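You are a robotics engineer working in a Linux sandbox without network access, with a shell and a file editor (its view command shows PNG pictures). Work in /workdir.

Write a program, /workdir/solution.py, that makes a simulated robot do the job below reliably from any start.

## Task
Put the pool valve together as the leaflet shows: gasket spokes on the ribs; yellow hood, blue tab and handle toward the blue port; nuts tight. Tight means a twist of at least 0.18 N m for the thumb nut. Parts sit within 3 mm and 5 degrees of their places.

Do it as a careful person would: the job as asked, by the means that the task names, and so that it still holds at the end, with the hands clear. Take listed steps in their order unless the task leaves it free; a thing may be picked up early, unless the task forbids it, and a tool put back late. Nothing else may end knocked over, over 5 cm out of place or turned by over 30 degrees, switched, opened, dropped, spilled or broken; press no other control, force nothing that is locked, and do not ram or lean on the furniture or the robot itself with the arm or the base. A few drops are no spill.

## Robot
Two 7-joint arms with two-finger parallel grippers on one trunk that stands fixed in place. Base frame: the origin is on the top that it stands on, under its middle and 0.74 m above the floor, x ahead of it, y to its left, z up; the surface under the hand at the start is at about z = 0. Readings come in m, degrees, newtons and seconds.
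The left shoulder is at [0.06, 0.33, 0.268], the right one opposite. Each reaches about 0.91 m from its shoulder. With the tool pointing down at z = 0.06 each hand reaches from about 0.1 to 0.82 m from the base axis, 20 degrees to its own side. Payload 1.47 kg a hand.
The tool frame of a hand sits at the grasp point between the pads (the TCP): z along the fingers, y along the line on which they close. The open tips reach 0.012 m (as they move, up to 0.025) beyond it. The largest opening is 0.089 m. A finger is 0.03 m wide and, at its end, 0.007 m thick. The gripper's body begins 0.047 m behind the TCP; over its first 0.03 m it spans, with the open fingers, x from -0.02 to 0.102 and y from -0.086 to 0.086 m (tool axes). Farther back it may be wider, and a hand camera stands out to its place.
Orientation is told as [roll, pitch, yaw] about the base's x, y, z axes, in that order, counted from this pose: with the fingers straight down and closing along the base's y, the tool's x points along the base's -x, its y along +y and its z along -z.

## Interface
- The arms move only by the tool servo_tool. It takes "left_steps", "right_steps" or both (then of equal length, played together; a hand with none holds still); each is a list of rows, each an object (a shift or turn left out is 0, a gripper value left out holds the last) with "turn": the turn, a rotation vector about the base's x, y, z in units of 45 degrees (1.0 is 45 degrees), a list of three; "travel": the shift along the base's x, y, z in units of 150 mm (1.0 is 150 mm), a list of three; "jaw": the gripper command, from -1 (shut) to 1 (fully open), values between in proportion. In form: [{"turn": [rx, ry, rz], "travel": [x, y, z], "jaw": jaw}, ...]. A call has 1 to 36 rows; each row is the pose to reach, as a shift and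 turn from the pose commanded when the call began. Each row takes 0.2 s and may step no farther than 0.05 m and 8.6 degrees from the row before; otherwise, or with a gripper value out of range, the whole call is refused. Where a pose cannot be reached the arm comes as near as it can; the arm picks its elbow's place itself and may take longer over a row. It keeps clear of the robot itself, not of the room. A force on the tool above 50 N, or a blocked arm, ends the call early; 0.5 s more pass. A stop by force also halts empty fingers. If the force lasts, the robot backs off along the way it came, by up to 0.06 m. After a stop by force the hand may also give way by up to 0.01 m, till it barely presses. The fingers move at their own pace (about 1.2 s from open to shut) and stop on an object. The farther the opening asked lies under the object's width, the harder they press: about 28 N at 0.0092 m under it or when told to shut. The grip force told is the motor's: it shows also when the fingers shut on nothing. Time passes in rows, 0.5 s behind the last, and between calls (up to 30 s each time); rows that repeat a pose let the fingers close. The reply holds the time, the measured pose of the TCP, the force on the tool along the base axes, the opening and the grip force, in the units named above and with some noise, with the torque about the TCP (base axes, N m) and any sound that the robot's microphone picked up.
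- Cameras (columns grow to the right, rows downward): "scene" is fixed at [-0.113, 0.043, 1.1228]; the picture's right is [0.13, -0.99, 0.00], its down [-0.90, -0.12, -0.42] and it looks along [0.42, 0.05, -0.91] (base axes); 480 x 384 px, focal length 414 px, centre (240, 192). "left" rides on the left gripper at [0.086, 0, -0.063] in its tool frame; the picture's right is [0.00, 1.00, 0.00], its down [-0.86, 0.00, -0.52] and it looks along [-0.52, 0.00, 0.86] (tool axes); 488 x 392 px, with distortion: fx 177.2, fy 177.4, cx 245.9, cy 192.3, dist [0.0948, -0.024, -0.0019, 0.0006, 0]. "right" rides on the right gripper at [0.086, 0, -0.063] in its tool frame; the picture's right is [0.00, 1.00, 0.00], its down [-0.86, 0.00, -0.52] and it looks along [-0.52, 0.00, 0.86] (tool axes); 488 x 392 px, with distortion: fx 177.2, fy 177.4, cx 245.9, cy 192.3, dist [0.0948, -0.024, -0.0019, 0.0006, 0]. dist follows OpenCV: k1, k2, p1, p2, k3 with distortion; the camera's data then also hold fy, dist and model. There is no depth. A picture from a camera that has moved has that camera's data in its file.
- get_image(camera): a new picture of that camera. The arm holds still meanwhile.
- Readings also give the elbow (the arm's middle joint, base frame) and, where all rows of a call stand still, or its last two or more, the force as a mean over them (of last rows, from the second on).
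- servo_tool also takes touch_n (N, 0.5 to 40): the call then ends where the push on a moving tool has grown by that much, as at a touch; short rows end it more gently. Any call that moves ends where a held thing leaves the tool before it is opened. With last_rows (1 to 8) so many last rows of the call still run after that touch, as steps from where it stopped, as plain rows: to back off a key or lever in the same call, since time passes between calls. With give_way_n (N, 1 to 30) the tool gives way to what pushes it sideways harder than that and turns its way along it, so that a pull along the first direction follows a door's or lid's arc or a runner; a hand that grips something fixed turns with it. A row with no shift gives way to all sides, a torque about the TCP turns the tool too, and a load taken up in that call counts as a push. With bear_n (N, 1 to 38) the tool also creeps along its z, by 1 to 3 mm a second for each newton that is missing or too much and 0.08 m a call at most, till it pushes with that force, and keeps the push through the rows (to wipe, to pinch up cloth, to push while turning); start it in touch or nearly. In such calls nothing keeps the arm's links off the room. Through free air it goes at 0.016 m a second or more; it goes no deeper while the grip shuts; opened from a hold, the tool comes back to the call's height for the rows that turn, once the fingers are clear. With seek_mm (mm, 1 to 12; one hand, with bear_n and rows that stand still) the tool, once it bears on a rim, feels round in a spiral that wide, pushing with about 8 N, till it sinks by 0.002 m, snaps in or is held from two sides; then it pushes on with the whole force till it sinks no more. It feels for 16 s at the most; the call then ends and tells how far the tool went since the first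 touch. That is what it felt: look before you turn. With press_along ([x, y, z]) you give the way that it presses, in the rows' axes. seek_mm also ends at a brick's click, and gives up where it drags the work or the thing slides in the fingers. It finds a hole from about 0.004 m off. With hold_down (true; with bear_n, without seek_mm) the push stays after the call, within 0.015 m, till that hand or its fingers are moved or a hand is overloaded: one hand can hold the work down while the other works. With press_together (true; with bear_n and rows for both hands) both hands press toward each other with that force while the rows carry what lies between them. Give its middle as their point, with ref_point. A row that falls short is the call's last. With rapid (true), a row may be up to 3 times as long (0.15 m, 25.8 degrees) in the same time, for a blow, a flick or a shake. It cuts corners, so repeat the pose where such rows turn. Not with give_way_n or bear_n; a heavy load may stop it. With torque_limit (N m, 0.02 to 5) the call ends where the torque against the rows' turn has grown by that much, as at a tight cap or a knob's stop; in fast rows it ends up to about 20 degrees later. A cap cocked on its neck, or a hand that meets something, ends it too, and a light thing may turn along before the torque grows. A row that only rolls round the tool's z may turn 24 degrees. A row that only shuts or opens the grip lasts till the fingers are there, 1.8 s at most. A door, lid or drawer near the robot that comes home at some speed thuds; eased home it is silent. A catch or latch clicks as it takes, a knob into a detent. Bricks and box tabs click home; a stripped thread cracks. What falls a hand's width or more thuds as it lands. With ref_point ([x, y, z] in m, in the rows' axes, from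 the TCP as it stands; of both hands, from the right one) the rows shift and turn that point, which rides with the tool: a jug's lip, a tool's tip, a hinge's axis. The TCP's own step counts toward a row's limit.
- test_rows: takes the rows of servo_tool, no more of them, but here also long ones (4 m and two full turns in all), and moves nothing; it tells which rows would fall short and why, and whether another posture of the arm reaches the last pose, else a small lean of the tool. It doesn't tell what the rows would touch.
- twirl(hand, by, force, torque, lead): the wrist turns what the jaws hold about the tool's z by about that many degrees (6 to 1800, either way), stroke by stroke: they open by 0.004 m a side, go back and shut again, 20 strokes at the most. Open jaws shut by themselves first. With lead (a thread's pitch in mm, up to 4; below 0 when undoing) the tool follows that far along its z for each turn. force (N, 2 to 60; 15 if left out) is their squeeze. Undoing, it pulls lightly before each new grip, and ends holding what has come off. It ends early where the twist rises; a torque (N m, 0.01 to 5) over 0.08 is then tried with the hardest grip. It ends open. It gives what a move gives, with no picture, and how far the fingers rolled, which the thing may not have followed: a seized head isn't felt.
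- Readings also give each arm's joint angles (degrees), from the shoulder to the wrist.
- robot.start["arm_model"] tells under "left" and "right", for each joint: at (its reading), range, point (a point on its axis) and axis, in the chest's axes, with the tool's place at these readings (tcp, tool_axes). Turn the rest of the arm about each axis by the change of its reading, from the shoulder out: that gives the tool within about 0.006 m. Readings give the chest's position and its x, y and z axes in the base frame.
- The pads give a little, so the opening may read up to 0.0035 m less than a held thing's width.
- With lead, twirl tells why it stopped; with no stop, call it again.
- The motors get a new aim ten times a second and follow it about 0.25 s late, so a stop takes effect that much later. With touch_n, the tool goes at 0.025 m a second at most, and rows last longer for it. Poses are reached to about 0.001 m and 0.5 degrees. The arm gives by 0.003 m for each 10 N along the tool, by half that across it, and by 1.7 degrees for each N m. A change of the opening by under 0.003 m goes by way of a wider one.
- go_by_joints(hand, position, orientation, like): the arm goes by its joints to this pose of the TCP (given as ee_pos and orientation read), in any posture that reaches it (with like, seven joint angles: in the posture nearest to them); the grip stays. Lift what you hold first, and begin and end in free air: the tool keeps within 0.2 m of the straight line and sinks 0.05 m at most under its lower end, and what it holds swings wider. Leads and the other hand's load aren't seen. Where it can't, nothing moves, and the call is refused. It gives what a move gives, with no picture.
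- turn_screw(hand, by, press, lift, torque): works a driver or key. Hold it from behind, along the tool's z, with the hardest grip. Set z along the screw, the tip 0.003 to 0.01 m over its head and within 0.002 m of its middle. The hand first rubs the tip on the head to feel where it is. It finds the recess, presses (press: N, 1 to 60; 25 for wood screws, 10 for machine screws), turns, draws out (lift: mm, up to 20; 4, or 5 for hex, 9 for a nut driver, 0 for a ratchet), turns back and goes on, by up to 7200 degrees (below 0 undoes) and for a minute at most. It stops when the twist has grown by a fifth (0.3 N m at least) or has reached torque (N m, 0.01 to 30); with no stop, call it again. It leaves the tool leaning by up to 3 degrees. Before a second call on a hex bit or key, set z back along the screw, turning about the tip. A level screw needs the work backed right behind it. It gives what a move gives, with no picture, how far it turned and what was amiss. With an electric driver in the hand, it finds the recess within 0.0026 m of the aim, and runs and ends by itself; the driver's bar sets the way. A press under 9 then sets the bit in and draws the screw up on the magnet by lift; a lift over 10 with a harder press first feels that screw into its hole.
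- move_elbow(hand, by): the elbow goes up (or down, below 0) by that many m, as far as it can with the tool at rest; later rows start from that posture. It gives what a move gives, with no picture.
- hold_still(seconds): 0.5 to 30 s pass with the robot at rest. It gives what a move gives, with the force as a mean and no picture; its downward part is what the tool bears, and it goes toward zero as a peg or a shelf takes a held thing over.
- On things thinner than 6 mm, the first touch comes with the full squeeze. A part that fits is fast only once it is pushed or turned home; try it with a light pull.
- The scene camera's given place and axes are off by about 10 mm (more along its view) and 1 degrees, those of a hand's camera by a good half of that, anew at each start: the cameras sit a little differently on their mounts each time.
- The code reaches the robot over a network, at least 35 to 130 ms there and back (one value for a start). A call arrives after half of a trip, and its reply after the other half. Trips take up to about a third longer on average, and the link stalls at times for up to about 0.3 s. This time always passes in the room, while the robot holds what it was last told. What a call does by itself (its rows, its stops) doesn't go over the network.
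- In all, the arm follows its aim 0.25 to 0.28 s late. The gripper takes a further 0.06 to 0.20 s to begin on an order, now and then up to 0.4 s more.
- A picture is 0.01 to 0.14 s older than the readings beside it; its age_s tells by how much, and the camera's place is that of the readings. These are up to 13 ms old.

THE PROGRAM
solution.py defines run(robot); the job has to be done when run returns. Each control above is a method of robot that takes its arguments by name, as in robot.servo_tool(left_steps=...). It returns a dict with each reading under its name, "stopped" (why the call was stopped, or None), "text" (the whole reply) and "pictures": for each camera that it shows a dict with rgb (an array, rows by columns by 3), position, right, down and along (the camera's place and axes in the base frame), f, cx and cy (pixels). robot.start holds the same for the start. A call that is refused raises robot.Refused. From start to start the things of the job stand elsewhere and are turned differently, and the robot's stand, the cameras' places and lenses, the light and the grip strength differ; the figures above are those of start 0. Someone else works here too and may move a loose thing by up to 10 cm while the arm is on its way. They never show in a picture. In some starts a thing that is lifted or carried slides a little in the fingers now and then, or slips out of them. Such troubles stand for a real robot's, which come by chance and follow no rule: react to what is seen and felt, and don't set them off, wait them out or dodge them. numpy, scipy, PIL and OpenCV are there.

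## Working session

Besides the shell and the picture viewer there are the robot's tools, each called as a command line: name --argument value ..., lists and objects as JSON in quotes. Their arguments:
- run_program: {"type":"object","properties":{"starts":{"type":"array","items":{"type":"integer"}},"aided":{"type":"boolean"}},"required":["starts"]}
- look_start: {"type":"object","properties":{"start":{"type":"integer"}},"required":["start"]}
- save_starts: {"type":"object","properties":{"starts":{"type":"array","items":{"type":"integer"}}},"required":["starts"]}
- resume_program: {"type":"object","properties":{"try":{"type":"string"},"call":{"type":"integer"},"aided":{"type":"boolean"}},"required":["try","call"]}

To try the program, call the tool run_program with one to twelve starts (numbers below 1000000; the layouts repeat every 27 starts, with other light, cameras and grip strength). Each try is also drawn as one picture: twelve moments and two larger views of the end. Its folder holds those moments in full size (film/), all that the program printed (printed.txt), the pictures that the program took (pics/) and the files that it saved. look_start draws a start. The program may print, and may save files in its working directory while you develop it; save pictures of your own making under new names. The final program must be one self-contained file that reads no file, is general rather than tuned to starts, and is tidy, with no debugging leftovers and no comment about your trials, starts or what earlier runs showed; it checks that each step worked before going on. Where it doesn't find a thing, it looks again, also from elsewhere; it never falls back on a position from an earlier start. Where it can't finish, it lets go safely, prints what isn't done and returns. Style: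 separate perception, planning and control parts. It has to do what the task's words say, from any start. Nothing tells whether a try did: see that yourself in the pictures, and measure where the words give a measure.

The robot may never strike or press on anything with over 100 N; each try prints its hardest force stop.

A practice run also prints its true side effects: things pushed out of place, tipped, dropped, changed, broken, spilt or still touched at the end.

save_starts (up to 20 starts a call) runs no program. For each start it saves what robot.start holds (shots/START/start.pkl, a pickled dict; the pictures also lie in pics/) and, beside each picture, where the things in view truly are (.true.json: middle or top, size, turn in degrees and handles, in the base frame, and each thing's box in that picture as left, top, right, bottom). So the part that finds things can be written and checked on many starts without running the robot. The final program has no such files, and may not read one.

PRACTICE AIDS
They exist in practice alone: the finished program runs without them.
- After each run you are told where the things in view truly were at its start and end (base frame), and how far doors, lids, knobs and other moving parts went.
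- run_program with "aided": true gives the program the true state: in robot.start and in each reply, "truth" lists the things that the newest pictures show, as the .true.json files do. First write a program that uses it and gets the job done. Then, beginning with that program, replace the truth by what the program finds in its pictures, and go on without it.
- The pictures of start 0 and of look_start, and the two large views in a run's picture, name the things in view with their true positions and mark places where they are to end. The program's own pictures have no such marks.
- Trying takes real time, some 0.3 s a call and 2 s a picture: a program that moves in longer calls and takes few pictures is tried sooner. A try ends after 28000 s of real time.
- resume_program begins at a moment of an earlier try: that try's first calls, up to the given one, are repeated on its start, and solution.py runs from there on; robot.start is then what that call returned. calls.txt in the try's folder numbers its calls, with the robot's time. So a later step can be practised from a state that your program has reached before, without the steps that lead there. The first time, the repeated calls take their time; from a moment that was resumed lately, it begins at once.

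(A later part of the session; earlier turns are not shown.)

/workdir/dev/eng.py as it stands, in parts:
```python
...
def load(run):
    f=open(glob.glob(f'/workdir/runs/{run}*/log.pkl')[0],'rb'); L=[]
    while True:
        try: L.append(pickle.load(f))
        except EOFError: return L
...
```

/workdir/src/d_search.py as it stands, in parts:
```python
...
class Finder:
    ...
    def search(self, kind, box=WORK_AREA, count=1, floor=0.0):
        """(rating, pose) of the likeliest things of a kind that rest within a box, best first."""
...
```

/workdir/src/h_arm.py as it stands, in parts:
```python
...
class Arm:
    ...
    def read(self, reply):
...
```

```bash
cd /workdir && cp final_v2.py solution.py; for s in 216 219 231; do echo "=== $s"; awk '/STEP 4 pin/{p=1} p' runs/042_start$s/notes.txt | grep -v -e travel -e picture -e settled -e "  call " -e "before pin" -e "loose pin" -e "regard pin" | uniq | sed 's/stopped in row \([0-9]*\).*/STOP \1/' | cut -c1-170 | head -70; done
```

```text
=== 216
 354.5 STEP 4 pin after call 194 
 354.5 choose pin (423.5 -160.8 18.0 y61.5 t90.0) to_seat 7.486 right (402.6 -149.5 40.2 y-28.5 t162.0) | err [ 1.4  1.4 -0. ] true y-118 t90
 362.4   track pin 0.7447 (422.7 -162.0 17.4 y61.2 t89.6) 2 | err [ 0.6  0.2 -0.6] true y-118 t90
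 369.0   at grip [0.28 0.22 1.25] None 
 370.2   clasp pin 0.0155 0.016 
 375.7    final pin (290.7 98.5 164.0 y90.0 t90.2) | err [0.5 0.5 0. ] true y-90 t91
 378.2 FAULT drop 11 
 382.8 SETBACK let go on purpose 
 399.6 ON WAY pin 0.6549 (315.9 100.4 136.4 y-90.5 t84.1) 2 | err [ 0.6  0.3 -0.7] true y-91 t84
 409.8 INSPECT handle 0.9721 (340.2 100.6 125.4 y-90.4 t1.0) [1.79 1.21] 2 | err [-0.3  0.4 -1.8] true y-91 t0
 416.5   pushed [ 1.97  0.07 -1.05] 0 STOP 1
 421.3 INSPECT pin 0.6267 (326.6 100.4 133.5 y-90.2 t90.0) [3.84 0.25] 1 | err [-1.6  0.3 -4.5] true y-91 t87
 425.5 INSPECT pin 0.8135 (328.3 100.3 137.5 y-90.0 t85.3) [1.29 2.81] 2 | err [0.1 0.3 0.1] true y-91 t87
 425.5 DONE pin 
 425.5 STEP 4 pin after call 242 
 425.5 choose pin (327.8 99.9 139.4 y-89.7 t90.0) table 1.397 right (311.8 99.8 158.5 y0.3 t180.0) | err [-0.4 -0.1  1.4] true y-91 t87
 437.7   track pin 0.6755 (328.3 100.8 137.3 y-89.7 t85.1) 2 | err [ 0.1  0.8 -0. ] true y-91 t87
 437.7 FAULT pulling 
 444.6   at grip [ 0.0119 -0.1638  0.3069] None 
 446.0   clasp pin 0.0158 0.016 
 449.7 choose pin (176.1 113.2 8.0 y150.0 t90.0) to_seat 1.188 right (168.1 99.4 27.1 y60.0 t180.0) | err [-156.   20. -130.] true y-91 t87
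 453.7    final pin (175.8 112.2 64.8 y150.5 t90.2) | err [-0.4 -0.  -1.2] true y-30 t92
 459.8 choose pin (176.0 113.8 8.0 y149.9 t89.9) to_seat 1.126 right (167.9 99.9 27.1 y59.9 t179.9) | err [ -0.1   1.5 -58. ] true y-30 t92
 471.1   track pin 0.7835 (175.8 113.4 7.3 y148.1 t89.6) 2 | err [-0.   0.  -0.7] true y-31 t90
 477.0   at grip [ 0.49  0.4  -1.09] None 
 478.4   clasp pin 0.0158 0.016 
 483.5    final pin (291.4 100.3 163.5 y91.2 t89.7) | err [1.2 0.4 0.6] true y-89 t90
 485.2 FAULT stop 18 
 495.2   pushed [-19.33   0.37   0.55] 0 STOP 1
 500.1 INSPECT pin 0.6336 (308.3 99.1 129.0 y-88.5 t84.5) [24.25  3.35] 1 | err [ 0.1  0.3 -5.2] true y-91 t76
 504.3 INSPECT pin 0.6285 (309.5 99.0 133.5 y-88.6 t76.7) [22.31  8.02] 2 | err [1.1 0.2 0.3] true y-91 t76
 504.3 SETBACK the pin does not sit right 
 517.9 INSPECT handle 0.983 (341.4 99.9 126.3 y-89.8 t3.1) [1.49 3.13] 2 | err [-0.3  0.7 -1.4] true y-90 t3
 524.0   pushed [-18.83   0.17   0.05] 0 STOP 1
 528.8 INSPECT pin 0.6665 (308.9 99.0 131.3 y-88.0 t83.3) [23.23  4.17] 1 | err [-0.4  0.2 -3.8] true y-91 t78
 533.0 INSPECT pin 0.6734 (309.9 99.0 134.3 y-88.0 t78.4) [21.79  7.02] 2 | err [ 0.5  0.2 -0.2] true y-91 t78
 533.0 SETBACK the pin does not sit right 
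 542.2   pushed [-18.33   0.17  -0.25] 0 STOP 1
 547.0 INSPECT pin 0.7166 (309.3 99.3 130.4 y-87.8 t85.1) [22.83  3.15] 1 | err [-0.9  0.6 -5. ] true y-91 t78
 551.2 INSPECT pin 0.7088 (310.6 99.3 134.1 y-88.0 t78.8) [20.93  6.82] 2 | err [ 0.2  0.6 -0.4] true y-91 t78
 551.2 SETBACK the pin does not sit right 
 551.2 choose pin (310.6 99.3 134.1 y92.0 t78.8) table 0.918 right (291.2 98.6 149.7 y2.0 t168.8) | err [ 0.2  0.6 -0.4] true y-91 t78
 563.4   track pin 0.7522 (309.9 99.1 132.9 y90.9 t84.9) 2 | err [-0.3  0.2 -2.4] true y-91 t78
 570.1   at grip [-0.7834  0.265  -0.1344] None 
 571.3   clasp pin 0.0155 0.016 
 574.2 choose pin (176.1 113.2 8.0 y150.0 t90.0) to_seat 1.188 right (168.1 99.4 27.1 y60.0 t180.0) | err [-138.   21. -128.] true y-91 t78
 578.3    final pin (174.5 114.2 65.4 y150.3 t83.4) | err [-0.6 -0.1 -1.7] true y-31 t83
 584.3 choose pin (176.8 112.4 8.1 y150.2 t89.8) to_seat 1.149 right (168.8 98.4 27.1 y60.2 t179.8) | err [  1.6  -1.8 -59.9] true y-31 t83
 593.1   track pin 0.7885 (177.1 112.3 7.1 y148.6 t89.8) 2 | err [ 0.1 -0.  -0.8] true y-30 t90
 598.9   at grip [-0.8141 -0.3826  0.2105] None 
 600.2   clasp pin 0.0157 0.016 
 605.3    final pin (291.4 100.0 165.0 y90.8 t89.6) | err [1.2 0.2 0. ] true y-90 t90
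 607.0 FAULT aside 3 
 607.8   insert [-37.98  -0.18  -0.51] [ 0.1097  0.1813 -0.2148] None 
 610.1   insert [-27.98   0.25  -0.11] [ 0.1095  0.1814 -0.1148] STOP 9
 614.0   insert [-37.75  -0.09   2.73] [-0.2896  0.3831 -0.1107] None 
 616.3   insert [-27.65   0.31   2.63] [-0.2896  0.3831 -0.1107] STOP 9
 617.7   insert [-37.78  -0.61  -2.51] [ 0.2095  0.181  -0.1157] None 
 620.0   insert [-27.68  -0.41  -2.51] [ 0.2095  0.181  -0.1157] STOP 9
 621.4   insert [-38.2   -3.09   0.85] [-0.0915 -0.3181  0.2866] None 
 623.7   insert [-27.9   -1.66   1.15] [ 0.0085 -0.3181  0.2862] STOP 9
 625.1   insert [-38.04   1.96   0.92] [ 0.2092  0.0808 -0.2155] None 
 630.2   insert [1.72 1.62 0.79] [ 0.1097  0.1813 -0.2148] None 
 637.1   pushed [ 1.47 -0.33 -0.45] 0.0001 None 
 641.9 INSPECT pin 0.6384 (327.4 99.6 134.5 y-88.7 t90.6) [2.97 0.73] 1 | err [-0.8  0.8 -3.6] true y-90 t87
 641.9 DONE pin 
 641.9 STEP 4 pin after call 382 
 641.9 choose pin (327.8 99.9 139.4 y-89.7 t90.0) table 1.109 right (311.8 99.8 158.5 y0.3 t180.0) | err [-0.4  0.9  1.4] true y-90 t87
 649.9   track pin 0.6793 (328.2 99.5 136.7 y-88.8 t87.3) 2 | err [-0.   0.7 -0.9] true y-90 t87
 649.9 FAULT pulling 
=== 219
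 258.3 STEP 4 pin after call 152 
 258.3 choose pin (534.5 -469.6 19.5 y106.7 t90.9) to_seat 6.832 right (512.1 -476.4 42.0 y16.7 t162.9) | err [-1.   0.6  1.3] true y-70 t90
 270.6   track pin 0.6434 (536.0 -470.8 18.1 y110.3 t90.7) 2 | err [ 0.3 -0.1 -0. ] true y-70 t90
 277.6   at grip [ 0.161  -0.1248  0.0392] None 
 279.2   clasp pin 0.0156 0.016 
 285.6    final pin (290.2 -99.0 162.4 y89.1 t89.9) | err [ 1.  -0.2  0.4] true y-91 t89
 288.0 FAULT drop 14 
 292.5 SETBACK let go on purpose 
 302.4 ON WAY pin 0.73 (313.0 -100.8 135.2 y-88.9 t81.7) 2 | err [ 0.7  0.4 -0.7] true y-90 t82
 312.8 INSPECT handle 0.9576 (340.0 -99.7 125.5 y-90.0 t1.5) [1.48 1.5 ] 2 | err [-1.1 -0.  -1.7] true y-90 t0
 322.7   pushed [ 1.95 -0.12 -0.46] 0 None 
 327.6 INSPECT pin 0.3923 (327.3 -100.2 135.4 y-89.4 t89.2) [2.44 0.6 ] 1 | err [-0.9 -0.1 -2.5] true y-90 t87
 327.6 DONE pin 
 327.6 STEP 4 pin after call 197 
 327.6 choose pin (327.8 -100.0 139.4 y-90.1 t90.0) table 1.641 right (311.8 -100.0 158.5 y-0.1 t180.0) | err [-0.4 -0.   1.4] true y-90 t87
 335.7   track pin 0.6914 (328.4 -100.3 137.4 y-89.3 t85.6) 2 | err [ 0.2 -0.2  0. ] true y-90 t87
 335.7 FAULT pulling 
 344.2   at grip [-0.06  0.06 -1.21] None 
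 345.4   clasp pin 0.0154 0.016 
 349.1 choose pin (270.0 -547.8 8.0 y180.0 t90.0) to_seat 2.447 right (270.0 -563.8 27.1 y-90.0 t180.0) | err [ -66. -440. -130.] true y-90 t87
 354.4    final pin (269.9 -547.7 66.4 y-179.7 t89.8) | err [-0.2  0.1 -0.6] true y0 t91
 361.0 choose pin (270.3 -547.3 8.0 y180.0 t90.1) to_seat 2.269 right (270.3 -563.3 27.1 y-90.0 t179.9) | err [  0.3   0.5 -59. ] true y0 t91
 371.5   track pin 0.6973 (270.1 -547.6 7.4 y-179.8 t89.8) 2 | err [ 0.1  0.2 -0.6] true y0 t90
 378.2   at grip [-0.2607 -0.3178 -0.9891] None 
 379.6   clasp pin 0.0156 0.016 
 391.2    final pin (288.7 -100.6 164.2 y89.6 t89.9) | err [-0.5  0.3  0.2] true y-90 t90
 392.8 FAULT stop 19 
 403.3   pushed [-20.05   0.38   0.14] 0 STOP 1
 408.2 INSPECT pin 0.2834 (306.8 -100.2 139.8 y-89.0 t96.0) [25.14  3.67] 1 | err [-0.4 -0.1  5. ] true y-93 t73
 417.4 INSPECT pin 0.2883 (306.0 -100.3 139.9 y-88.8 t98.6) [26.09  5.2 ] 2 | err [-1.3 -0.2  4.7] true y-93 t73
 417.4 SETBACK the pin does not sit right 
 427.6 INSPECT handle 0.9458 (341.2 -99.4 126.5 y-89.9 t2.5) [1.49 2.53] 2 | err [-0.6  0.4 -1.3] true y-90 t4
 437.6   pushed [-19.15  -0.72   0.14] 0 STOP 1
 442.5 INSPECT pin 0.4389 (303.7 -100.6 133.4 y-89.5 t93.0) [29.14  1.86] 1 | err [-3.6 -0.5 -1. ] true y-93 t72
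 446.7 INSPECT pin 0.3701 (305.2 -100.3 136.1 y-90.6 t93.6) [27.09  2.19] 2 | err [-2.  -0.4  1.6] true y-93 t72
 446.7 SETBACK the pin does not sit right 
 455.7   pushed [ 3.35 -0.42  1.14] 0 None 
 460.6 INSPECT pin 0.1685 (323.8 -100.4 132.5 y-89.5 t92.0) [6.29 1.25] 1 | err [18.6 -0.4  1.2] true y-94 t65
 464.8 INSPECT pin 0.2749 (327.7 -100.2 138.1 y-90.1 t88.7) [0.7873 0.7755] 2 | err [22.5 -0.3  7.3] true y-94 t65
 464.8 DONE pin 
 464.8 STEP 4 pin after call 287 
 464.8 choose pin (327.8 -100.0 139.4 y-90.1 t90.0) table 1.637 right (311.8 -100.0 158.5 y-0.1 t180.0) | err [22.6 -0.   8.4] true y-94 t65
 471.2   track pin 0.2273 (319.3 -100.7 137.9 y-89.5 t95.1) 2 | err [14.1 -0.7  6.2] true y-94 t65
 471.2 SETBACK the pin is not where it was seen 
 480.3 find pin [ 0.3356 -0.1     0.1394] 0.1695 (294.8 -107.2 100.8 y177.1 t89.4) | err [-17.8   0.6 -30.1] true y-94 t65
 498.2 find pin [ 0.34 -0.1   0.  ] 0 None 
 508.7 find pin [ 0.45 -0.1   0.  ] 0 None 
 519.0 find pin [ 0.2 -0.1  0. ] 0 (71.0 -250.6 17.4 y-100.0 t89.5) | err [-249.7 -149.3 -113.5] true y-94 t65
 531.9 find pin [ 0.45  -0.328  0.   ] 0 None 
 544.1 find pin [0.45  0.128 0.   ] 0.1704 (515.9 250.6 9.1 y103.2 t90.5) | err [ 210.5  352.4 -122. ] true y-94 t65
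 555.0 find pin [ 0.2   -0.328  0.   ] 0 None 
 568.1 find pin [0.2   0.128 0.   ] 0.3096 (223.8 -14.5 17.5 y-21.5 t95.9) | err [ -92.    78.3 -114.3] true y-94 t65
 583.5   track pin 0.1359 (220.4 -24.9 17.5 y122.5 t89.5) 2 | err [ -86.    79.3 -113.4] true y-94 t65
 598.5 find pin [ 0.45  -0.556  0.   ] 0 None 
 610.2 find pin [0.45  0.356 0.   ] 0.1817 (519.9 260.2 17.2 y-98.9 t90.6) | err [ 199.2  361.4 -113.8] true y-94 t65
 623.0 find pin [ 0.2   -0.556  0.   ] 0 None 
 635.9 find pin [0.2   0.356 0.   ] 0 None 
 647.7 find pin [ 0.3489 -0.1     0.0528] 0.2188 (298.5 -116.9 101.2 y74.6 t90.5) | err [ -7.  -19.  -29.9] true y-94 t65
 665.1   track pin 0.508 (305.5 -109.2 101.0 y66.9 t88.8) 1 | err [ -0.3 -12.3 -29.8] true y-94 t65
 665.1 choose pin (305.5 -109.2 101.0 y66.9 t88.8) to_seat 2.328 left (290.4 -102.8 119.8 y-23.1 t178.8) | err [ -0.3 -12.3 -29.8] true y-94 t65
 679.5   track pin 0.242 (297.2 -107.6 132.1 y-20.2 t90.1) 3 | err [-18.5 -14.9   1. ] true y-94 t65
 679.5 SETBACK the pin is not where it was seen 
 694.6 find pin [ 0.3127 -0.1123  0.1012] 0.07624 (298.2 -103.4 99.0 y-179.9 t98.3) | err [-14.8   4.3 -33.1] true y-94 t65
 711.5 find pin [ 0.34 -0.1   0.  ] 0 None 
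 721.8 find pin [ 0.2 -0.1  0. ] 0 (71.3 -252.7 18.4 y-102.4 t90.4) | err [-249.3 -151.  -112.6] true y-94 t65
 733.3 find pin [ 0.45 -0.1   0.  ] 0 None 
 742.5 find pin [ 0.2   -0.328  0.   ] 0 None 
 752.3 find pin [ 0.45  -0.328  0.   ] 0 None 
 768.0 find pin [0.2   0.128 0.   ] 0.3211 (224.2 -10.5 18.8 y-15.2 t93.8) | err [ -90.9   82.  -112.8] true y-94 t65
 783.1   track pin 0.126 (218.5 -16.2 17.3 y-77.9 t89.1) 2 | err [-102.2   82.2 -113.6] true y-94 t65
=== 231
 292.4 STEP 4 pin after call 166 
 292.4 choose pin (387.4 -294.1 18.4 y68.1 t88.9) to_seat 7.398 left (365.0 -285.1 40.1 y-21.9 t160.9) | err [-0.3  0.   0.6] true y-109 t90
 300.6   track pin 0.6462 (387.4 -295.1 17.5 y69.7 t91.3) 2 | err [-0.3 -0.8 -0.7] true y-109 t90
 306.6   at grip [-0.5871 -0.3744  0.3088] STOP 1
 308.0   clasp pin 0.0153 0.016 
 314.1    final pin (291.5 101.6 164.7 y91.7 t89.4) | err [ 1.3 -0.2 -0.2] true y-88 t88
 315.6 FAULT drop 17 
 319.7 SETBACK let go on purpose 
 331.8 ON WAY pin 0.5089 (309.6 100.6 133.8 y-91.0 t79.2) 2 | err [ 0.3 -0.5 -0.7] true y-90 t80
 341.9 INSPECT handle 0.9827 (340.4 100.5 125.2 y-90.7 t0.6) [1.88 0.76] 2 | err [-0.2  0.3 -2.1] true y-90 t0
 348.6   pushed [-16.12  -0.02  -0.57] 0 STOP 1
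 353.3 INSPECT pin 0.7725 (312.5 100.7 133.2 y-91.8 t83.1) [18.77  4.24] 1 | err [-0.8 -0.6 -2.9] true y-90 t82
 357.4 INSPECT pin 0.7939 (313.2 100.7 134.6 y-91.9 t82.3) [17.79  4.74] 2 | err [-0.1 -0.6 -1.4] true y-90 t82
 357.4 SETBACK the pin does not sit right 
 368.2   pushed [ 2.18 -0.02  0.43] 0 None 
 372.9 INSPECT pin 0.4394 (327.1 100.2 134.3 y-90.8 t90.2) [3.19 0.35] 1 | err [-1.1  0.1 -3.8] true y-90 t87
 377.0 INSPECT pin 0.7691 (328.6 100.2 137.1 y-90.8 t85.6) [1.67 2.64] 2 | err [ 0.4  0.1 -0.3] true y-90 t87
 377.0 DONE pin 
 377.0 STEP 4 pin after call 228 
 377.0 choose pin (327.8 100.1 139.4 y-90.2 t90.0) table 1.396 right (311.8 100.2 158.5 y-0.2 t180.0) | err [-0.4  0.1  1.4] true y-90 t87
 388.9   track pin 0.6878 (328.2 100.3 137.0 y-90.4 t86.3) 2 | err [-0.   0.2 -0.5] true y-90 t87
 388.9 FAULT pulling 
 398.7   at grip [-0.32  0.2  -1.21] None 
 400.1   clasp pin 0.0158 0.016 
 403.7 choose pin (176.1 113.2 8.0 y150.0 t90.0) to_seat 1.186 right (168.1 99.4 27.1 y60.0 t180.0) | err [-156.   20. -130.] true y-90 t87
 407.7    final pin (177.2 113.5 65.5 y150.0 t90.0) | err [ 0.1  0.3 -0.5] true y-30 t90
 413.6 choose pin (174.8 113.6 8.0 y150.0 t90.0) to_seat 1.111 right (166.8 99.8 27.1 y60.0 t180.0) | err [ -2.3   0.4 -58. ] true y-30 t90
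 422.5   track pin 0.8418 (175.3 113.2 7.0 y149.0 t89.9) 2 | err [ 0.3 -0.1 -0.9] true y-30 t90
 428.2   at grip [ 0.0598 -0.3842 -0.3903] None 
 429.5   clasp pin 0.0158 0.016 
 434.7    final pin (290.4 100.8 166.1 y89.4 t89.8) | err [ 1.2 -0.3  0.1] true y-91 t90
 437.4 FAULT stop 20 
 447.7   pushed [ 2.48 -0.42 -0.17] 0.0001 None 
 452.5 INSPECT pin 0.2678 (323.9 99.7 135.4 y-89.3 t96.0) [5.24 3.67] 1 | err [65.7  0.8 33.6] true y-99 t90
 456.6 INSPECT pin 0.08206 (327.9 100.0 142.2 y-91.4 t92.9) [1.69 1.88] 2 | err [69.7  0.8 40.8] true y-99 t90
 456.6 SETBACK the pin does not sit right 
 470.0 INSPECT handle 0.9615 (341.6 101.0 125.2 y-91.1 t0.8) [2.51 1.21] 2 | err [-0.4 -0.2 -2.3] true y-91 t0
 477.1   pushed [ 2.98 -0.02 -0.17] 0 None 
 482.0 INSPECT pin 0.2159 (324.7 99.8 134.3 y-89.8 t89.5) [4.78 0.38] 1 | err [66.5  0.8 33.4] true y-99 t90
 486.1 INSPECT pin 0.06743 (328.0 99.9 139.0 y-89.9 t87.7) [0.33 1.39] 2 | err [69.7  0.9 38.3] true y-99 t90
 486.1 SETBACK the pin does not sit right 
 493.3   pushed [ 3.48 -0.02 -0.27] 0 None 
 498.1 INSPECT pin 0.2394 (325.0 99.6 135.2 y-89.1 t89.6) [4.19 0.69] 1 | err [66.8  0.8 34.3] true y-99 t90
 502.2 INSPECT pin 0.05703 (328.3 99.5 139.0 y-90.2 t90.3) [0.757  0.1525] 2 | err [70.1  0.5 38. ] true y-99 t90
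 502.2 SETBACK the pin does not sit right 
 502.2 choose pin (328.3 99.5 139.0 y89.8 t90.3) table 3.144 left (304.7 99.6 161.3 y-0.2 t162.3) | err [70.1  0.5 38. ] true y-99 t90
 508.9   track pin 0.1366 (343.3 109.4 158.3 y179.5 t87.7) 2 | err [77.3 18.1 57.6] true y-99 t90
 508.9 SETBACK the pin is not where it was seen 
 520.8 find pin [0.3361 0.0995 0.139 ] 0.7082 (273.7 98.4 101.2 y-100.0 t90.1) | err [0.  0.8 0.2] true y-99 t90
 520.8 choose pin (273.7 98.4 101.2 y-100.0 t90.1) to_seat 2.261 right (289.4 95.7 120.3 y170.0 t179.9) | err [0.  0.8 0.2] true y-99 t90
 540.0   track pin 0.7229 (273.7 98.2 100.7 y-99.5 t89.6) 2 | err [ 0.   0.4 -0.2] true y-99 t90
 549.1   at grip [-0.3297  0.1137 -0.0334] None 
 550.5   clasp pin 0.0157 0.016 
 559.0    final pin (291.2 101.1 164.4 y90.1 t90.1) | err [2.  0.1 0.3] true y88 t93
 560.6 FAULT aside 3 
 561.4   insert [-37.92   0.47  -0.46] [ 0.1046  0.1404 -0.1544] None 
 563.6   insert [-27.52   0.17   0.14] [ 0.1046  0.1404 -0.1544] STOP 9
 566.5   insert [-37.65   0.78   2.71] [0.1043 0.2408 0.2456] None 
 568.9   insert [-27.45   0.48   1.91] [0.0041 0.241  0.3455] STOP 9
 570.2   insert [-37.82   0.33  -2.16] [ 0.0046  0.141  -0.1545] None 
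 572.5   insert [-27.52   0.37  -2.56] [ 0.1046  0.1404 -0.1544] STOP 9
 574.0   insert [-37.75  -3.     0.8 ] [-0.3965 -0.0568 -0.1557] None 
 576.3   insert [-27.35  -2.36   1.  ] [-0.2965 -0.0573 -0.1554] STOP 9
 580.6   insert [-37.72   3.17   0.34] [ 0.1046  0.1404 -0.1544] None 
 583.9   insert [-17.78   3.34   0.37] [ 0.1041  0.0403 -0.2543] STOP 14
 591.7   pushed [-3.72 -1.32  0.43] 0 STOP 1
 596.4 INSPECT pin 0.2599 (323.4 100.3 132.8 y-90.3 t93.0) [6.6 1.8] 1 | err [18.2  0.3  1.4] true y106 t63
 600.5 INSPECT pin 0.2601 (324.2 100.3 135.6 y-89.7 t87.6) [4.92 1.45] 2 | err [19.   0.3  4.9] true y106 t63
 600.5 SETBACK the pin does not sit right 
 614.1 INSPECT handle 0.9718 (341.4 100.5 125.7 y-91.0 t2.8) [1.94 2.86] 2 | err [-0.2  0.3 -1.9] true y-91 t4
```

```bash
cd /workdir && awk '/STEP 4 pin/{p=1} p' runs/042_start222/notes.txt | grep -v -e travel -e picture -e settled -e "before pin" -e "loose pin" -e "regard pin" | uniq | sed 's/stopped in row \([0-9]*\).*force on the tool.*/STOP \1/' | cut -c1-170 | head -110; echo; echo "=== 231 rest";  awk '/^ 614/{p=1} p' runs/042_start231/notes.txt | grep -v -e travel -e picture -e settled -e "  call " -e "before pin" -e "loose pin" -e "regard pin" | uniq | sed 's/stopped in row \([0-9]*\).*/STOP \1/' | cut -c1-170 | head -24;  echo "=== 216 rest";  awk '/^ 649/{p=1} p' runs/042_start216/notes.txt | grep -v -e travel -e picture -e settled -e "  call " -e "before pin" -e "loose pin" -e "regard pin" | uniq | sed 's/stopped in row \([0-9]*\).*/STOP \1/' | cut -c1-170 | head -34
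```

```text
 325.9 STEP 4 pin after call 188 
 325.9 choose pin (414.0 -183.6 18.3 y64.3 t89.8) to_seat 7.786 right (392.5 -173.2 40.4 y-25.7 t161.8) | err [1.  1.1 0.3] true y-109 t90
 336.6   track pin 0.615 (414.4 -183.3 18.4 y63.4 t88.0) 2 | err [1.4 1.2 0.7] true y-109 t90
 343.5    call 200 servo_tool STOP 1
 343.5   at grip [-0.9948 -0.4381 -0.2696] STOP 1
 344.7   clasp pin 0.0146 0.016 
 345.9    call 202 servo_tool stopped in row 4 (right hand): the held thing left the tool; the commanded pose is now the measured one [] 
 345.9 SETBACK the pin slipped out of the fingers 
 356.8 find pin [ 0.4212 -0.1878  0.0318] 0.5714 (418.8 -184.3 18.6 y72.5 t89.1) | err [1.2 0.3 0.7] true y-110 t90
 356.8 choose pin (418.8 -184.3 18.6 y72.5 t89.1) to_seat 8.493 right (395.8 -177.1 40.4 y-17.5 t161.1) | err [1.2 0.3 0.7] true y-110 t90
 363.9   track pin 0.6562 (418.2 -184.3 17.2 y70.0 t91.1) 2 | err [ 0.5  0.  -1. ] true y-110 t90
 373.1    call 223 servo_tool STOP 1
 373.1   at grip [1.28 0.21 0.08] STOP 1
 374.3   clasp pin 0.024 0.016 
 377.0 SETBACK the fingers missed the pin 
 379.7 choose pin (418.2 -184.3 17.2 y70.0 t91.1) to_seat 10.26 right (396.3 -176.3 39.8 y-20.0 t163.1) | err [ 0.5  0.  -1. ] true y-110 t90
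 387.7   track pin 0.6932 (420.1 -182.6 17.5 y66.2 t90.4) 2 | err [ 0.2  0.3 -0.5] true y-110 t90
 395.4    call 239 servo_tool STOP 1
 395.4   at grip [-1.75  1.07  0.82] STOP 1
 396.7   clasp pin 0.0137 0.016 
 397.8    call 241 servo_tool stopped in row 3 (right hand): the held thing left the tool; the commanded pose is now the measured one [] 
 397.8 SETBACK the pin slipped out of the fingers 
 409.3 find pin [ 0.4281 -0.1873  0.0239] 0.5818 (427.1 -181.2 16.6 y67.5 t89.4) | err [ 0.3  0.8 -1.3] true y-109 t90
 409.3 choose pin (427.1 -181.2 16.6 y67.5 t89.4) to_seat 9.58 right (404.9 -172.0 38.6 y-22.5 t161.4) | err [ 0.3  0.8 -1.3] true y-109 t90
 416.7   track pin 0.7015 (427.4 -182.6 17.9 y73.5 t88.0) 2 | err [0.9 0.2 0.2] true y-109 t90
 426.1    call 262 servo_tool STOP 1
 426.1   at grip [-1.12  0.31  2.91] STOP 1
 427.7   clasp pin 0 0.016 
 431.8 SETBACK the fingers missed the pin 
 434.7 choose pin (427.4 -182.6 17.9 y73.5 t88.0) to_seat 11.37 right (403.9 -175.6 39.3 y-16.5 t160.0) | err [0.9 0.2 0.2] true y-109 t90
 442.7   track pin 0.739 (433.7 -180.9 17.8 y60.9 t91.0) 2 | err [ 0.5  1.3 -0.3] true y-113 t90
 442.7 choose pin (433.7 -180.9 17.8 y60.9 t91.0) to_seat 9.495 right (413.3 -169.6 40.4 y-29.1 t163.0) | err [ 0.5  1.3 -0.3] true y-113 t90
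 450.8   track pin 0.7433 (433.5 -180.9 17.9 y61.4 t91.2) 4 | err [ 0.3  1.4 -0.2] true y-113 t90
 457.7    call 283 servo_tool STOP 1
 457.7   at grip [-0.83  0.14  1.88] STOP 1
 458.9   clasp pin 0.0001 0.016 
 462.2 SETBACK the fingers missed the pin 
 464.9 choose pin (433.5 -180.9 17.9 y61.4 t91.2) table 7.522 right (436.8 -182.7 41.6 y-28.6 t160.8) | err [ 0.3  1.4 -0.2] true y-113 t90
 473.2   track pin 0.7185 (444.7 -170.5 16.8 y67.3 t88.4) 2 | err [-0.1  0.5 -1. ] true y-112 t90
 473.2 choose pin (444.7 -170.5 16.8 y67.3 t88.4) to_seat 8.064 right (422.2 -161.1 38.3 y-22.7 t160.4) | err [-0.1  0.5 -1. ] true y-112 t90
 481.9   track pin 0.7029 (445.3 -169.3 17.4 y63.6 t89.8) 4 | err [ 0.3  1.3 -0.5] true y-112 t90
 491.1    call 307 servo_tool STOP 1
 491.1   at grip [-0.24  0.66  3.65] STOP 1
 492.6   clasp pin 0 0.016 
 495.8 SETBACK the fingers missed the pin 
 498.7 choose pin (445.3 -169.3 17.4 y63.6 t89.8) to_seat 9.007 right (423.9 -158.7 39.5 y-26.4 t161.8) | err [ 0.3  1.3 -0.5] true y-112 t90
 506.6   track pin 0.7995 (451.6 -167.8 17.6 y62.4 t90.3) 2 | err [ 0.5 -0.4 -0.4] true y-117 t90
 514.6    call 323 servo_tool STOP 1
 514.6   at grip [-0.63  0.98  3.87] STOP 1
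 516.1   clasp pin 0 0.016 
 519.5 SETBACK the fingers missed the pin 
 522.4 choose pin (451.6 -167.8 17.6 y62.4 t90.3) table 4.774 right (454.7 -169.5 41.3 y-27.6 t161.7) | err [ 0.5 -0.4 -0.4] true y-117 t90
 530.6   track pin 0.6785 (454.8 -167.7 17.0 y65.6 t88.0) 2 | err [-0.1  0.1 -0.7] true y-114 t90
 538.1   at grip [ 0.7197  0.1976 -0.4933] None 
 539.2   clasp pin 0.0161 0.016 
 540.8 choose pin (472.2 -330.0 8.0 y90.0 t90.0) to_seat 1.337 right (456.2 -330.0 27.1 y-0.0 t180.0) | err [  18. -159.  -10.] true y-114 t90
 544.0    final pin (475.4 -331.1 66.2 y89.9 t90.6) | err [ 0.2 -0.1 -0.9] true y-90 t92
 549.8 choose pin (470.1 -329.0 9.6 y89.8 t90.0) to_seat 1.311 right (454.1 -329.0 28.7 y-0.2 t180.0) | err [ -5.1   1.9 -57.4] true y-90 t92
 557.6   track pin 0.7183 (470.8 -330.2 7.2 y90.3 t87.6) 2 | err [ 0.6 -0.2 -0.5] true y-91 t90
 566.7   at grip [ 0.48  0.18 -1.25] None 
 568.0   clasp pin 0.0156 0.016 
 574.5    final pin (290.9 99.7 166.1 y90.1 t89.9) | err [ 1.7 -0.3  1.2] true y-90 t92
 577.7 FAULT drop 11 
 580.3    call 369 servo_tool STOP 11
 580.3 FAULT not reached 
 580.3   insert [-21.8    0.54   0.45] [-0.011  -0.0987  0.354 ] STOP 11
 581.6    call 370 servo_tool STOP 3
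 581.6   insert [-21.5    0.64   0.45] [-0.011  -0.0987  0.354 ] STOP 3
 584.6   insert [-38.4   -0.35   2.75] [ 0.0886 -0.0993 -0.0461] None 
 589.8   insert [ 2.07 -0.55  2.12] [ 0.0893  0.0007 -0.0461] None 
 597.2    call 380 servo_tool STOP 1
 597.2   pushed [ 0.86  1.25 -0.75] 0 STOP 1
 601.9 INSPECT pin 0.6621 (327.1 99.7 134.3 y-90.9 t90.6) [3.19 0.52] 1 | err [-1.1 -0.4 -3.8] true y-90 t87
 606.1 INSPECT pin 0.8581 (328.5 99.7 137.4 y-90.6 t84.7) [1.46 3.19] 2 | err [ 0.3 -0.4  0.1] true y-90 t87
 606.1 DONE pin 
 606.1 STEP 4 pin after call 388 
 606.1 choose pin (327.8 100.0 139.4 y-90.2 t90.0) table 1.33 right (311.8 100.1 158.5 y-0.2 t180.0) | err [-0.4  0.   1.4] true y-90 t87
 612.2   track pin 0.6561 (328.3 99.9 137.2 y-90.3 t86.9) 2 | err [ 0.1 -0.2 -0.4] true y-90 t87
 612.2 FAULT pulling 
 622.1   at grip [-0.8   1.22 -0.39] None 
 623.5   clasp pin 0.0159 0.016 
 627.1 choose pin (176.1 66.8 8.0 y30.0 t90.0) to_seat 1.413 right (168.1 80.6 27.1 y-60.0 t180.0) | err [-156.  -40. -130.] true y-90 t87
 631.1    final pin (174.9 66.2 64.5 y30.1 t89.5) | err [-0.1 -0.5 -0.4] true y-150 t90
 637.0 choose pin (173.5 66.6 8.2 y30.0 t89.7) to_seat 1.423 right (165.5 80.6 27.2 y-60.0 t179.7) | err [ -1.6  -0.1 -56.8] true y-150 t90
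 644.8   track pin 0.65 (173.8 67.0 6.5 y30.2 t87.8) 2 | err [-0.3  0.2 -1.1] true y-150 t90
 650.6   at grip [-0.6467 -0.6266  0.146 ] None 
 652.2   clasp pin 0.0155 0.016 
 658.0    final pin (292.9 99.5 163.5 y89.3 t90.2) | err [1.7 0.4 1.4] true y-91 t92
 662.0 FAULT drop 11 
 664.0    call 428 servo_tool STOP 7
 664.0 FAULT not reached 
 664.0   insert [-27.66  -0.47  -0.35] [ 0.4027 -0.1255 -0.0197] STOP 7
 665.7    call 429 servo_tool STOP 6
 665.7   insert [-22.66  -0.27   0.35] [ 0.4027 -0.1255 -0.0197] STOP 6
 667.0   insert [-38.66   0.4    2.46] [ 0.1038  0.1754 -0.1212] None 
 672.2   insert [ 1.94 -0.87  1.56] [ 0.1037  0.1755 -0.0212] None 
 680.3    call 437 servo_tool STOP 1
 680.3   pushed [ 1.16 -0.35  0.75] 0.0002 STOP 1
 685.0 INSPECT pin 0.6368 (327.0 99.9 134.1 y-89.6 t91.1) [3.35 0.74] 1 | err [-1.2 -0.1 -4.1] true y-89 t87
 689.1 INSPECT pin 0.8422 (328.1 99.8 136.8 y-89.7 t86.6) [1.6  2.07] 2 | err [-0.1 -0.2 -0.8] true y-89 t87
 689.1 DONE pin 
 689.1 STEP 4 pin after call 445 
 689.1 choose pin (327.8 100.0 139.4 y-90.2 t90.0) table 1.327 right (311.8 100.1 158.5 y-0.2 t180.0) | err [-0.4  0.   1.4] true y-89 t87
 695.2   track pin 0.7364 (328.2 99.7 137.5 y-90.1 t85.3) 2 | err [-0.1 -0.3  0.2] true y-89 t87
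 695.2 FAULT pulling 
 702.8   at grip [-0.5576  0.1971  0.8709] None 
 704.2   clasp pin 0.0156 0.016 
 707.8 choose pin (176.1 66.8 8.0 y30.0 t90.0) to_seat 1.414 right (168.1 80.6 27.1 y-60.0 t180.0) | err [-156.  -40. -130.] true y-89 t87
 711.9    final pin (175.0 65.4 65.4 y30.5 t89.8) | err [-0.  -0.3 -1.5] true y-150 t91
 717.9 choose pin (176.3 66.9 9.4 y30.0 t89.9) to_seat 1.365 right (168.3 80.8 28.5 y-60.0 t179.9) | err [  1.2   1.2 -57.6] true y-150 t91

=== 231 rest
 614.1 INSPECT handle 0.9718 (341.4 100.5 125.7 y-91.0 t2.8) [1.94 2.86] 2 | err [-0.2  0.3 -1.9] true y-91 t4
 621.4   pushed [ 2.68 -1.22 -0.17] 0 None 
 626.0 INSPECT pin 0.2822 (323.6 100.0 132.6 y-91.3 t93.2) [6.52 2.01] 1 | err [18.4 -0.2  2.2] true y108 t61
 630.2 INSPECT pin 0.2872 (327.8 99.6 138.9 y-91.0 t88.9) [0.3892 0.8199] 2 | err [22.6 -0.5  9.1] true y108 t61
 630.2 DONE pin 
 630.2 STEP 4 pin after call 401 
 630.2 choose pin (327.8 100.1 139.4 y-90.2 t90.0) table 1.397 right (311.8 100.2 158.5 y-0.2 t180.0) | err [22.6  0.1  9.4] true y108 t61
 641.9   track pin 0.2284 (320.1 100.2 139.0 y-88.6 t96.2) 2 | err [14.8  0.4  8.2] true y108 t61
 641.9 SETBACK the pin is not where it was seen 
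 656.8 find pin [0.3356 0.1001 0.1394] 0.2426 (436.7 248.7 8.0 y-97.6 t89.7) | err [ 116.   149.8 -121.9] true y108 t61
 673.0   track pin 0.2134 (441.6 246.4 8.1 y-39.8 t89.4) 2 | err [ 123.6  140.4 -121.8] true y108 t61
 685.0 find pin [0.34 0.1  0.  ] 0.2544 (445.4 249.4 17.6 y156.3 t89.7) | err [ 135.5  156.6 -112.4] true y108 t61
 694.7   track pin 0.2326 (442.9 249.2 8.6 y-34.4 t90.5) 2 | err [ 125.5  142.8 -121.5] true y108 t61
 706.3 find pin [0.45  0.098 0.   ] 0.2784 (436.9 253.4 16.2 y139.6 t88.7) | err [ 128.9  159.4 -113.6] true y108 t61
 716.3   track pin 0.2378 (446.1 258.8 8.3 y-178.3 t90.2) 2 | err [ 132.8  166.6 -121.7] true y108 t61
 729.5 find pin [0.2   0.098 0.   ] 0.0104 (320.4 255.9 7.5 y-178.4 t89.4) | err [   7.1  163.7 -122.4] true y108 t61
 738.9 find pin [0.45  0.327 0.   ] 0.2757 (438.6 260.7 17.7 y81.8 t90.5) | err [ 133.3  159.6 -112.4] true y108 t61
 749.2   track pin 0.2401 (438.8 256.3 18.3 y-100.8 t89.8) 2 | err [ 118.1  157.8 -111.7] true y108 t61
 762.1 find pin [ 0.45  -0.131  0.   ] 0 None 
 775.2 find pin [0.2   0.327 0.   ] 0 None 
 788.5 find pin [ 0.2   -0.131  0.   ] 0 None 
 801.3 find pin [0.45  0.556 0.   ] 0 None 
 812.6 find pin [ 0.45 -0.36  0.  ] 0 None 
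 824.2 find pin [0.2   0.556 0.   ] 0 (59.3 413.9 24.2 y101.8 t91.0) | err [-246.1  315.5 -106. ] true y108 t61
=== 216 rest
 649.9   track pin 0.6793 (328.2 99.5 136.7 y-88.8 t87.3) 2 | err [-0.   0.7 -0.9] true y-90 t87
 649.9 FAULT pulling 
 656.6   at grip [ 0.3095 -0.1232 -0.5306] None 
 658.0   clasp pin 0.0158 0.016 
 661.7 choose pin (176.1 113.2 8.0 y150.0 t90.0) to_seat 1.188 right (168.1 99.4 27.1 y60.0 t180.0) | err [-156.   21. -130.] true y-90 t87
 665.8    final pin (176.0 113.6 64.2 y149.8 t90.1) | err [-0.1  0.4 -0.9] true y-30 t90
 671.8 choose pin (174.9 113.2 9.0 y150.3 t89.7) to_seat 1.114 right (166.9 99.2 28.0 y60.3 t179.7) | err [ -1.3  -0.  -56. ] true y-30 t90
 680.5   track pin 0.741 (175.5 113.7 7.4 y150.7 t89.0) 2 | err [-0.6  0.5 -0.5] true y-29 t90
 686.6   at grip [-0.3368 -0.3793  0.0208] None 
 687.8   clasp pin 0.0156 0.016 
 693.1    final pin (292.1 99.0 164.1 y90.7 t89.9) | err [0.9 0.1 0.2] true y-90 t91
 694.7 FAULT drop 23 
 698.2 SETBACK let go on purpose 
 715.0 ON WAY pin 0.1293 (300.1 98.5 131.9 y-85.3 t83.3) 2 | err [42.9 -9.9 31.8] true y-95 t90
 725.2 find pin [0.313  0.1003 0.1392] 0.7052 (273.2 107.9 101.7 y-95.3 t90.9) | err [ 0.4 -0.4  0.5] true y-95 t90
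 741.8 INSPECT handle 0.9929 (339.4 100.4 124.2 y-88.7 t1.1) [2.92 1.54] 2 | err [-0.6  0.1 -2.7] true y-89 t0
 741.8 choose pin (273.2 107.9 101.7 y-95.3 t90.9) to_seat 2.211 right (288.8 106.4 121.0 y174.7 t179.1) | err [ 0.4 -0.4  0.5] true y-95 t90
 755.0   track pin 0.6984 (272.8 107.7 100.3 y-95.0 t89.8) 2 | err [ 0.  -0.7 -0.7] true y-95 t90
 762.0   at grip [-0.8124  0.3516  0.7843] None 
 763.2   clasp pin 0.0156 0.016 
 772.3    final pin (290.1 99.6 164.5 y90.8 t90.2) | err [ 0.9  0.7 -0.6] true y90 t91
 774.0   insert [-38.27   0.4   -0.07] [0.3051 0.0348 0.0101] None 
 779.1   insert [ 1.34  0.03 -0.19] [ 0.1045 -0.2648  0.01  ] None 
 785.8   pushed [1.47 0.67 0.65] 0 None 
 790.6 INSPECT pin 0.7089 (327.1 99.7 133.9 y-88.9 t91.0) [3.4  0.75] 1 | err [-1.1  0.9 -4.2] true y90 t87
 794.8 INSPECT pin 0.8043 (328.1 99.5 136.9 y-88.6 t86.8) [1.58 2.03] 2 | err [-0.1  0.7 -0.7] true y90 t87
 794.8 DONE pin 
 796.9 END real 903 cpu 58.98 
```

```bash
cd /workdir && python3 - <<'EOF'
import glob,re
R={}
for f in sorted(glob.glob('/workdir/runs/0[2-4]*/notes.txt')):
    if int(f.split('/')[-2][:3])<28: continue
    for l in open(f):
        m=re.search(r'INSPECT (\w+) ([\d.e-]+) .*\] (\d) \| err \[(.*?)\]',l)
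        if m:
            e=[float(x) for x in m[4].split()]
            R.setdefault((m[1],int(m[3]),max(abs(e[0]),abs(e[1]))<4),[]).append(round(float(m[2]),2))
for k in sorted(R): print(k,len(R[k]),sorted(R[k])[:16],'...',sorted(R[k])[-3:])
EOF
```

```text
('cover', 1, True) 92 [0.73, 0.85, 0.89, 0.91, 0.91, 0.91, 0.92, 0.93, 0.93, 0.93, 0.93, 0.93, 0.93, 0.94, 0.94, 0.94] ... [1.03, 1.03, 1.04]
('gasket', 1, True) 106 [0.39, 0.67, 0.73, 0.73, 0.74, 0.75, 0.77, 0.78, 0.8, 0.8, 0.8, 0.81, 0.81, 0.81, 0.81, 0.81] ... [1.0, 1.01, 1.04]
('gasket', 2, True) 1 [0.93] ... [0.93]
('handle', 1, False) 7 [0.67, 0.95, 1.0, 1.01, 1.01, 1.05, 1.07] ... [1.01, 1.05, 1.07]
('handle', 1, True) 67 [0.78, 0.86, 0.9, 0.92, 0.94, 0.94, 0.94, 0.94, 0.94, 0.95, 0.96, 0.96, 0.96, 0.96, 0.96, 0.96] ... [1.08, 1.09, 1.1]
('handle', 2, True) 40 [0.73, 0.74, 0.79, 0.83, 0.85, 0.86, 0.86, 0.86, 0.87, 0.88, 0.89, 0.89, 0.9, 0.9, 0.9, 0.93] ... [0.99, 1.0, 1.01]
('nut', 1, True) 196 [0.51, 0.6, 0.62, 0.62, 0.63, 0.64, 0.64, 0.64, 0.68, 0.72, 0.73, 0.73, 0.74, 0.75, 0.76, 0.76] ... [1.06, 1.07, 1.09]
('nut', 2, True) 52 [0.76, 0.78, 0.78, 0.81, 0.82, 0.82, 0.84, 0.84, 0.85, 0.86, 0.86, 0.86, 0.86, 0.86, 0.87, 0.88] ... [0.99, 1.0, 1.0]
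('pin', 1, False) 8 [0.17, 0.22, 0.24, 0.24, 0.26, 0.27, 0.28, 0.48] ... [0.27, 0.28, 0.48]
('pin', 1, True) 76 [0.28, 0.28, 0.39, 0.42, 0.44, 0.44, 0.45, 0.48, 0.52, 0.54, 0.54, 0.55, 0.55, 0.55, 0.6, 0.61] ... [0.88, 0.9, 0.98]
('pin', 2, False) 8 [0.06, 0.07, 0.08, 0.09, 0.26, 0.27, 0.28, 0.29] ... [0.27, 0.28, 0.29]
('pin', 2, True) 38 [0.29, 0.34, 0.37, 0.54, 0.54, 0.58, 0.59, 0.63, 0.65, 0.67, 0.71, 0.76, 0.77, 0.77, 0.78, 0.78] ... [0.91, 0.91, 0.91]
('rotor', 1, True) 102 [0.72, 0.74, 0.75, 0.76, 0.76, 0.77, 0.77, 0.77, 0.78, 0.78, 0.79, 0.79, 0.79, 0.79, 0.8, 0.8] ... [0.98, 0.98, 0.99]
('rotor', 2, True) 10 [0.83, 0.83, 0.84, 0.84, 0.84, 0.87, 0.88, 0.92, 0.93, 0.96] ... [0.92, 0.93, 0.96]
('spring', 1, False) 1 [0.85] ... [0.85]
('spring', 1, True) 92 [0.36, 0.42, 0.44, 0.46, 0.5, 0.52, 0.53, 0.55, 0.55, 0.55, 0.59, 0.68, 0.81, 0.85, 0.86, 0.86] ... [1.0, 1.01, 1.01]
('spring', 2, False) 1 [0.81] ... [0.81]
('spring', 2, True) 23 [0.42, 0.49, 0.5, 0.73, 0.77, 0.78, 0.81, 0.83, 0.83, 0.85, 0.85, 0.86, 0.87, 0.87, 0.89, 0.9] ... [0.93, 0.93, 0.94]
('washer', 1, True) 95 [0.48, 0.48, 0.5, 0.52, 0.62, 0.63, 0.68, 0.68, 0.7, 0.7, 0.72, 0.72, 0.74, 0.75, 0.76, 0.76] ... [1.02, 1.03, 1.04]
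('washer', 2, True) 3 [0.81, 0.83, 0.99] ... [0.81, 0.83, 0.99]
```

```bash
cd /workdir && python3 - <<'EOF'
import glob,re,math,collections
S=collections.defaultdict(list)
for f in sorted(glob.glob('/workdir/runs/0*/notes.txt')):
    if int(f.split('/')[-2][:3])<22: continue
    L=open(f).read().split('\n'); n=0; kind=None
    for i,l in enumerate(L):
        m=re.search(r'choose pin \(([-\d.]+) ([-\d.]+) ([-\d.]+) .*?\) (\w+) ([\d.]+) \w+ \(([-\d.]+) ([-\d.]+) ([-\d.]+) y[-\d.]+ t([\d.]+)',l)
        if m:
            z=float(m[3]); d=math.hypot(float(m[1])-float(m[6]),float(m[2])-float(m[7]))
            kind=None if not 14<z<23 else ('rear' if d>12 else 'front')
        m=re.search(r'clasp pin ([\d.e-]+)',l)
        if m and kind:
            nxt=' '.join(L[i+1:i+4]); ok='SETBACK' not in nxt or 'purpose' in nxt
            at=next((x for x in L[i-3:i] if 'at grip' in x),'')
            S[kind,min(n,1)].append((f.split('/')[-2],float(m[1]),ok,'stop' if 'stopped' in at else '')); n+=1; kind=None
for k in sorted(S):
    v=S[k]; print(k,len(v),'ok',sum(x[2] for x in v),'stopped',sum(bool(x[3]) for x in v))
    print('   gaps ok',sorted(round(x[1]*1e3,1) for x in v if x[2]))
    print('   bad',[(x[0][:3]+x[0][9:],round(x[1]*1e3,1),x[3]) for x in v if not x[2]])
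EOF
ls -la runs/042*/log.pkl; ls runs/042_start219; python3 -c "
import json
for t in json.load(open('/workdir/shots/204/pics/000_scene.true.json'))['things']:
    if 'pin' in t['name']: print(t)"
```

```text
('front', 0) 7 ok 7 stopped 0
   gaps ok [15.1, 15.4, 15.4, 15.4, 15.5, 15.6, 15.8]
   bad []
('front', 1) 2 ok 2 stopped 1
   gaps ok [15.4, 16.1]
   bad []
('rear', 0) 70 ok 65 stopped 16
   gaps ok [14.7, 14.9, 14.9, 15.0, 15.1, 15.1, 15.1, 15.1, 15.1, 15.1, 15.2, 15.2, 15.2, 15.2, 15.3, 15.3, 15.3, 15.3, 15.3, 15.3, 15.3, 15.3, 15.4, 15.4, 15.4, 15.4, 15.4, 15.4, 15.4, 15.4, 15.4, 15.4, 15.4, 15.4, 15.5, 15.5, 15.5, 15.5, 15.5, 15.5, 15.5, 15.6, 15.6, 15.6, 15.6, 15.6, 15.6, 15.6, 15.6, 15.6, 15.6, 15.7, 15.7, 15.7, 15.7, 15.7, 15.7, 15.7, 15.7, 15.8, 15.8, 15.8, 15.8, 15.8, 15.8]
   bad [('02658', 15.3, ''), ('038194', 0.2, 'stop'), ('038199', 24.0, ''), ('041204', 0.0, ''), ('042222', 14.6, 'stop')]
('rear', 1) 10 ok 3 stopped 6
   gaps ok [5.5, 16.1, 20.1]
   bad [('041204', 0.4, ''), ('042222', 24.0, 'stop'), ('042222', 13.7, 'stop'), ('042222', 0.0, 'stop'), ('042222', 0.1, 'stop'), ('042222', 0.0, 'stop'), ('042222', 0.0, 'stop')]
-rw-r--r-- 1 agent agent 51707000 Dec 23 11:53 runs/042_start216/log.pkl
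-rw-r--r-- 1 agent agent 69017958 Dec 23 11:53 runs/042_start219/log.pkl
-rw-r--r-- 1 agent agent 84803094 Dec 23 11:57 runs/042_start222/log.pkl
-rw-r--r-- 1 agent agent 65759582 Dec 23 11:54 runs/042_start231/log.pkl
calls.txt
film
film.png
log.pkl
notes.txt
pics
printed.txt
solution.py
state_119.pkl
state_152.pkl
state_197.pkl
state_287.pkl
state_42.pkl
state_68.pkl
state_94.pkl
{'name': 'handle pin', 'centre': [0.394, -0.297, 0.018], 'size': [0.016, 0.016, 0.047], 'yaw': -109.0, 'tilt': 90, 'foot_top_z': [0.01, 0.026], 'box': [249, 131, 262, 137]}
{'name': 'pin holder', 'centre': [0.394, -0.297, 0.009], 'size': [0.05, 0.06, 0.018], 'yaw': -109.0, 'tilt': 0, 'foot_top_z': [0.0, 0.018], 'box': [243, 133, 266, 143]}
```

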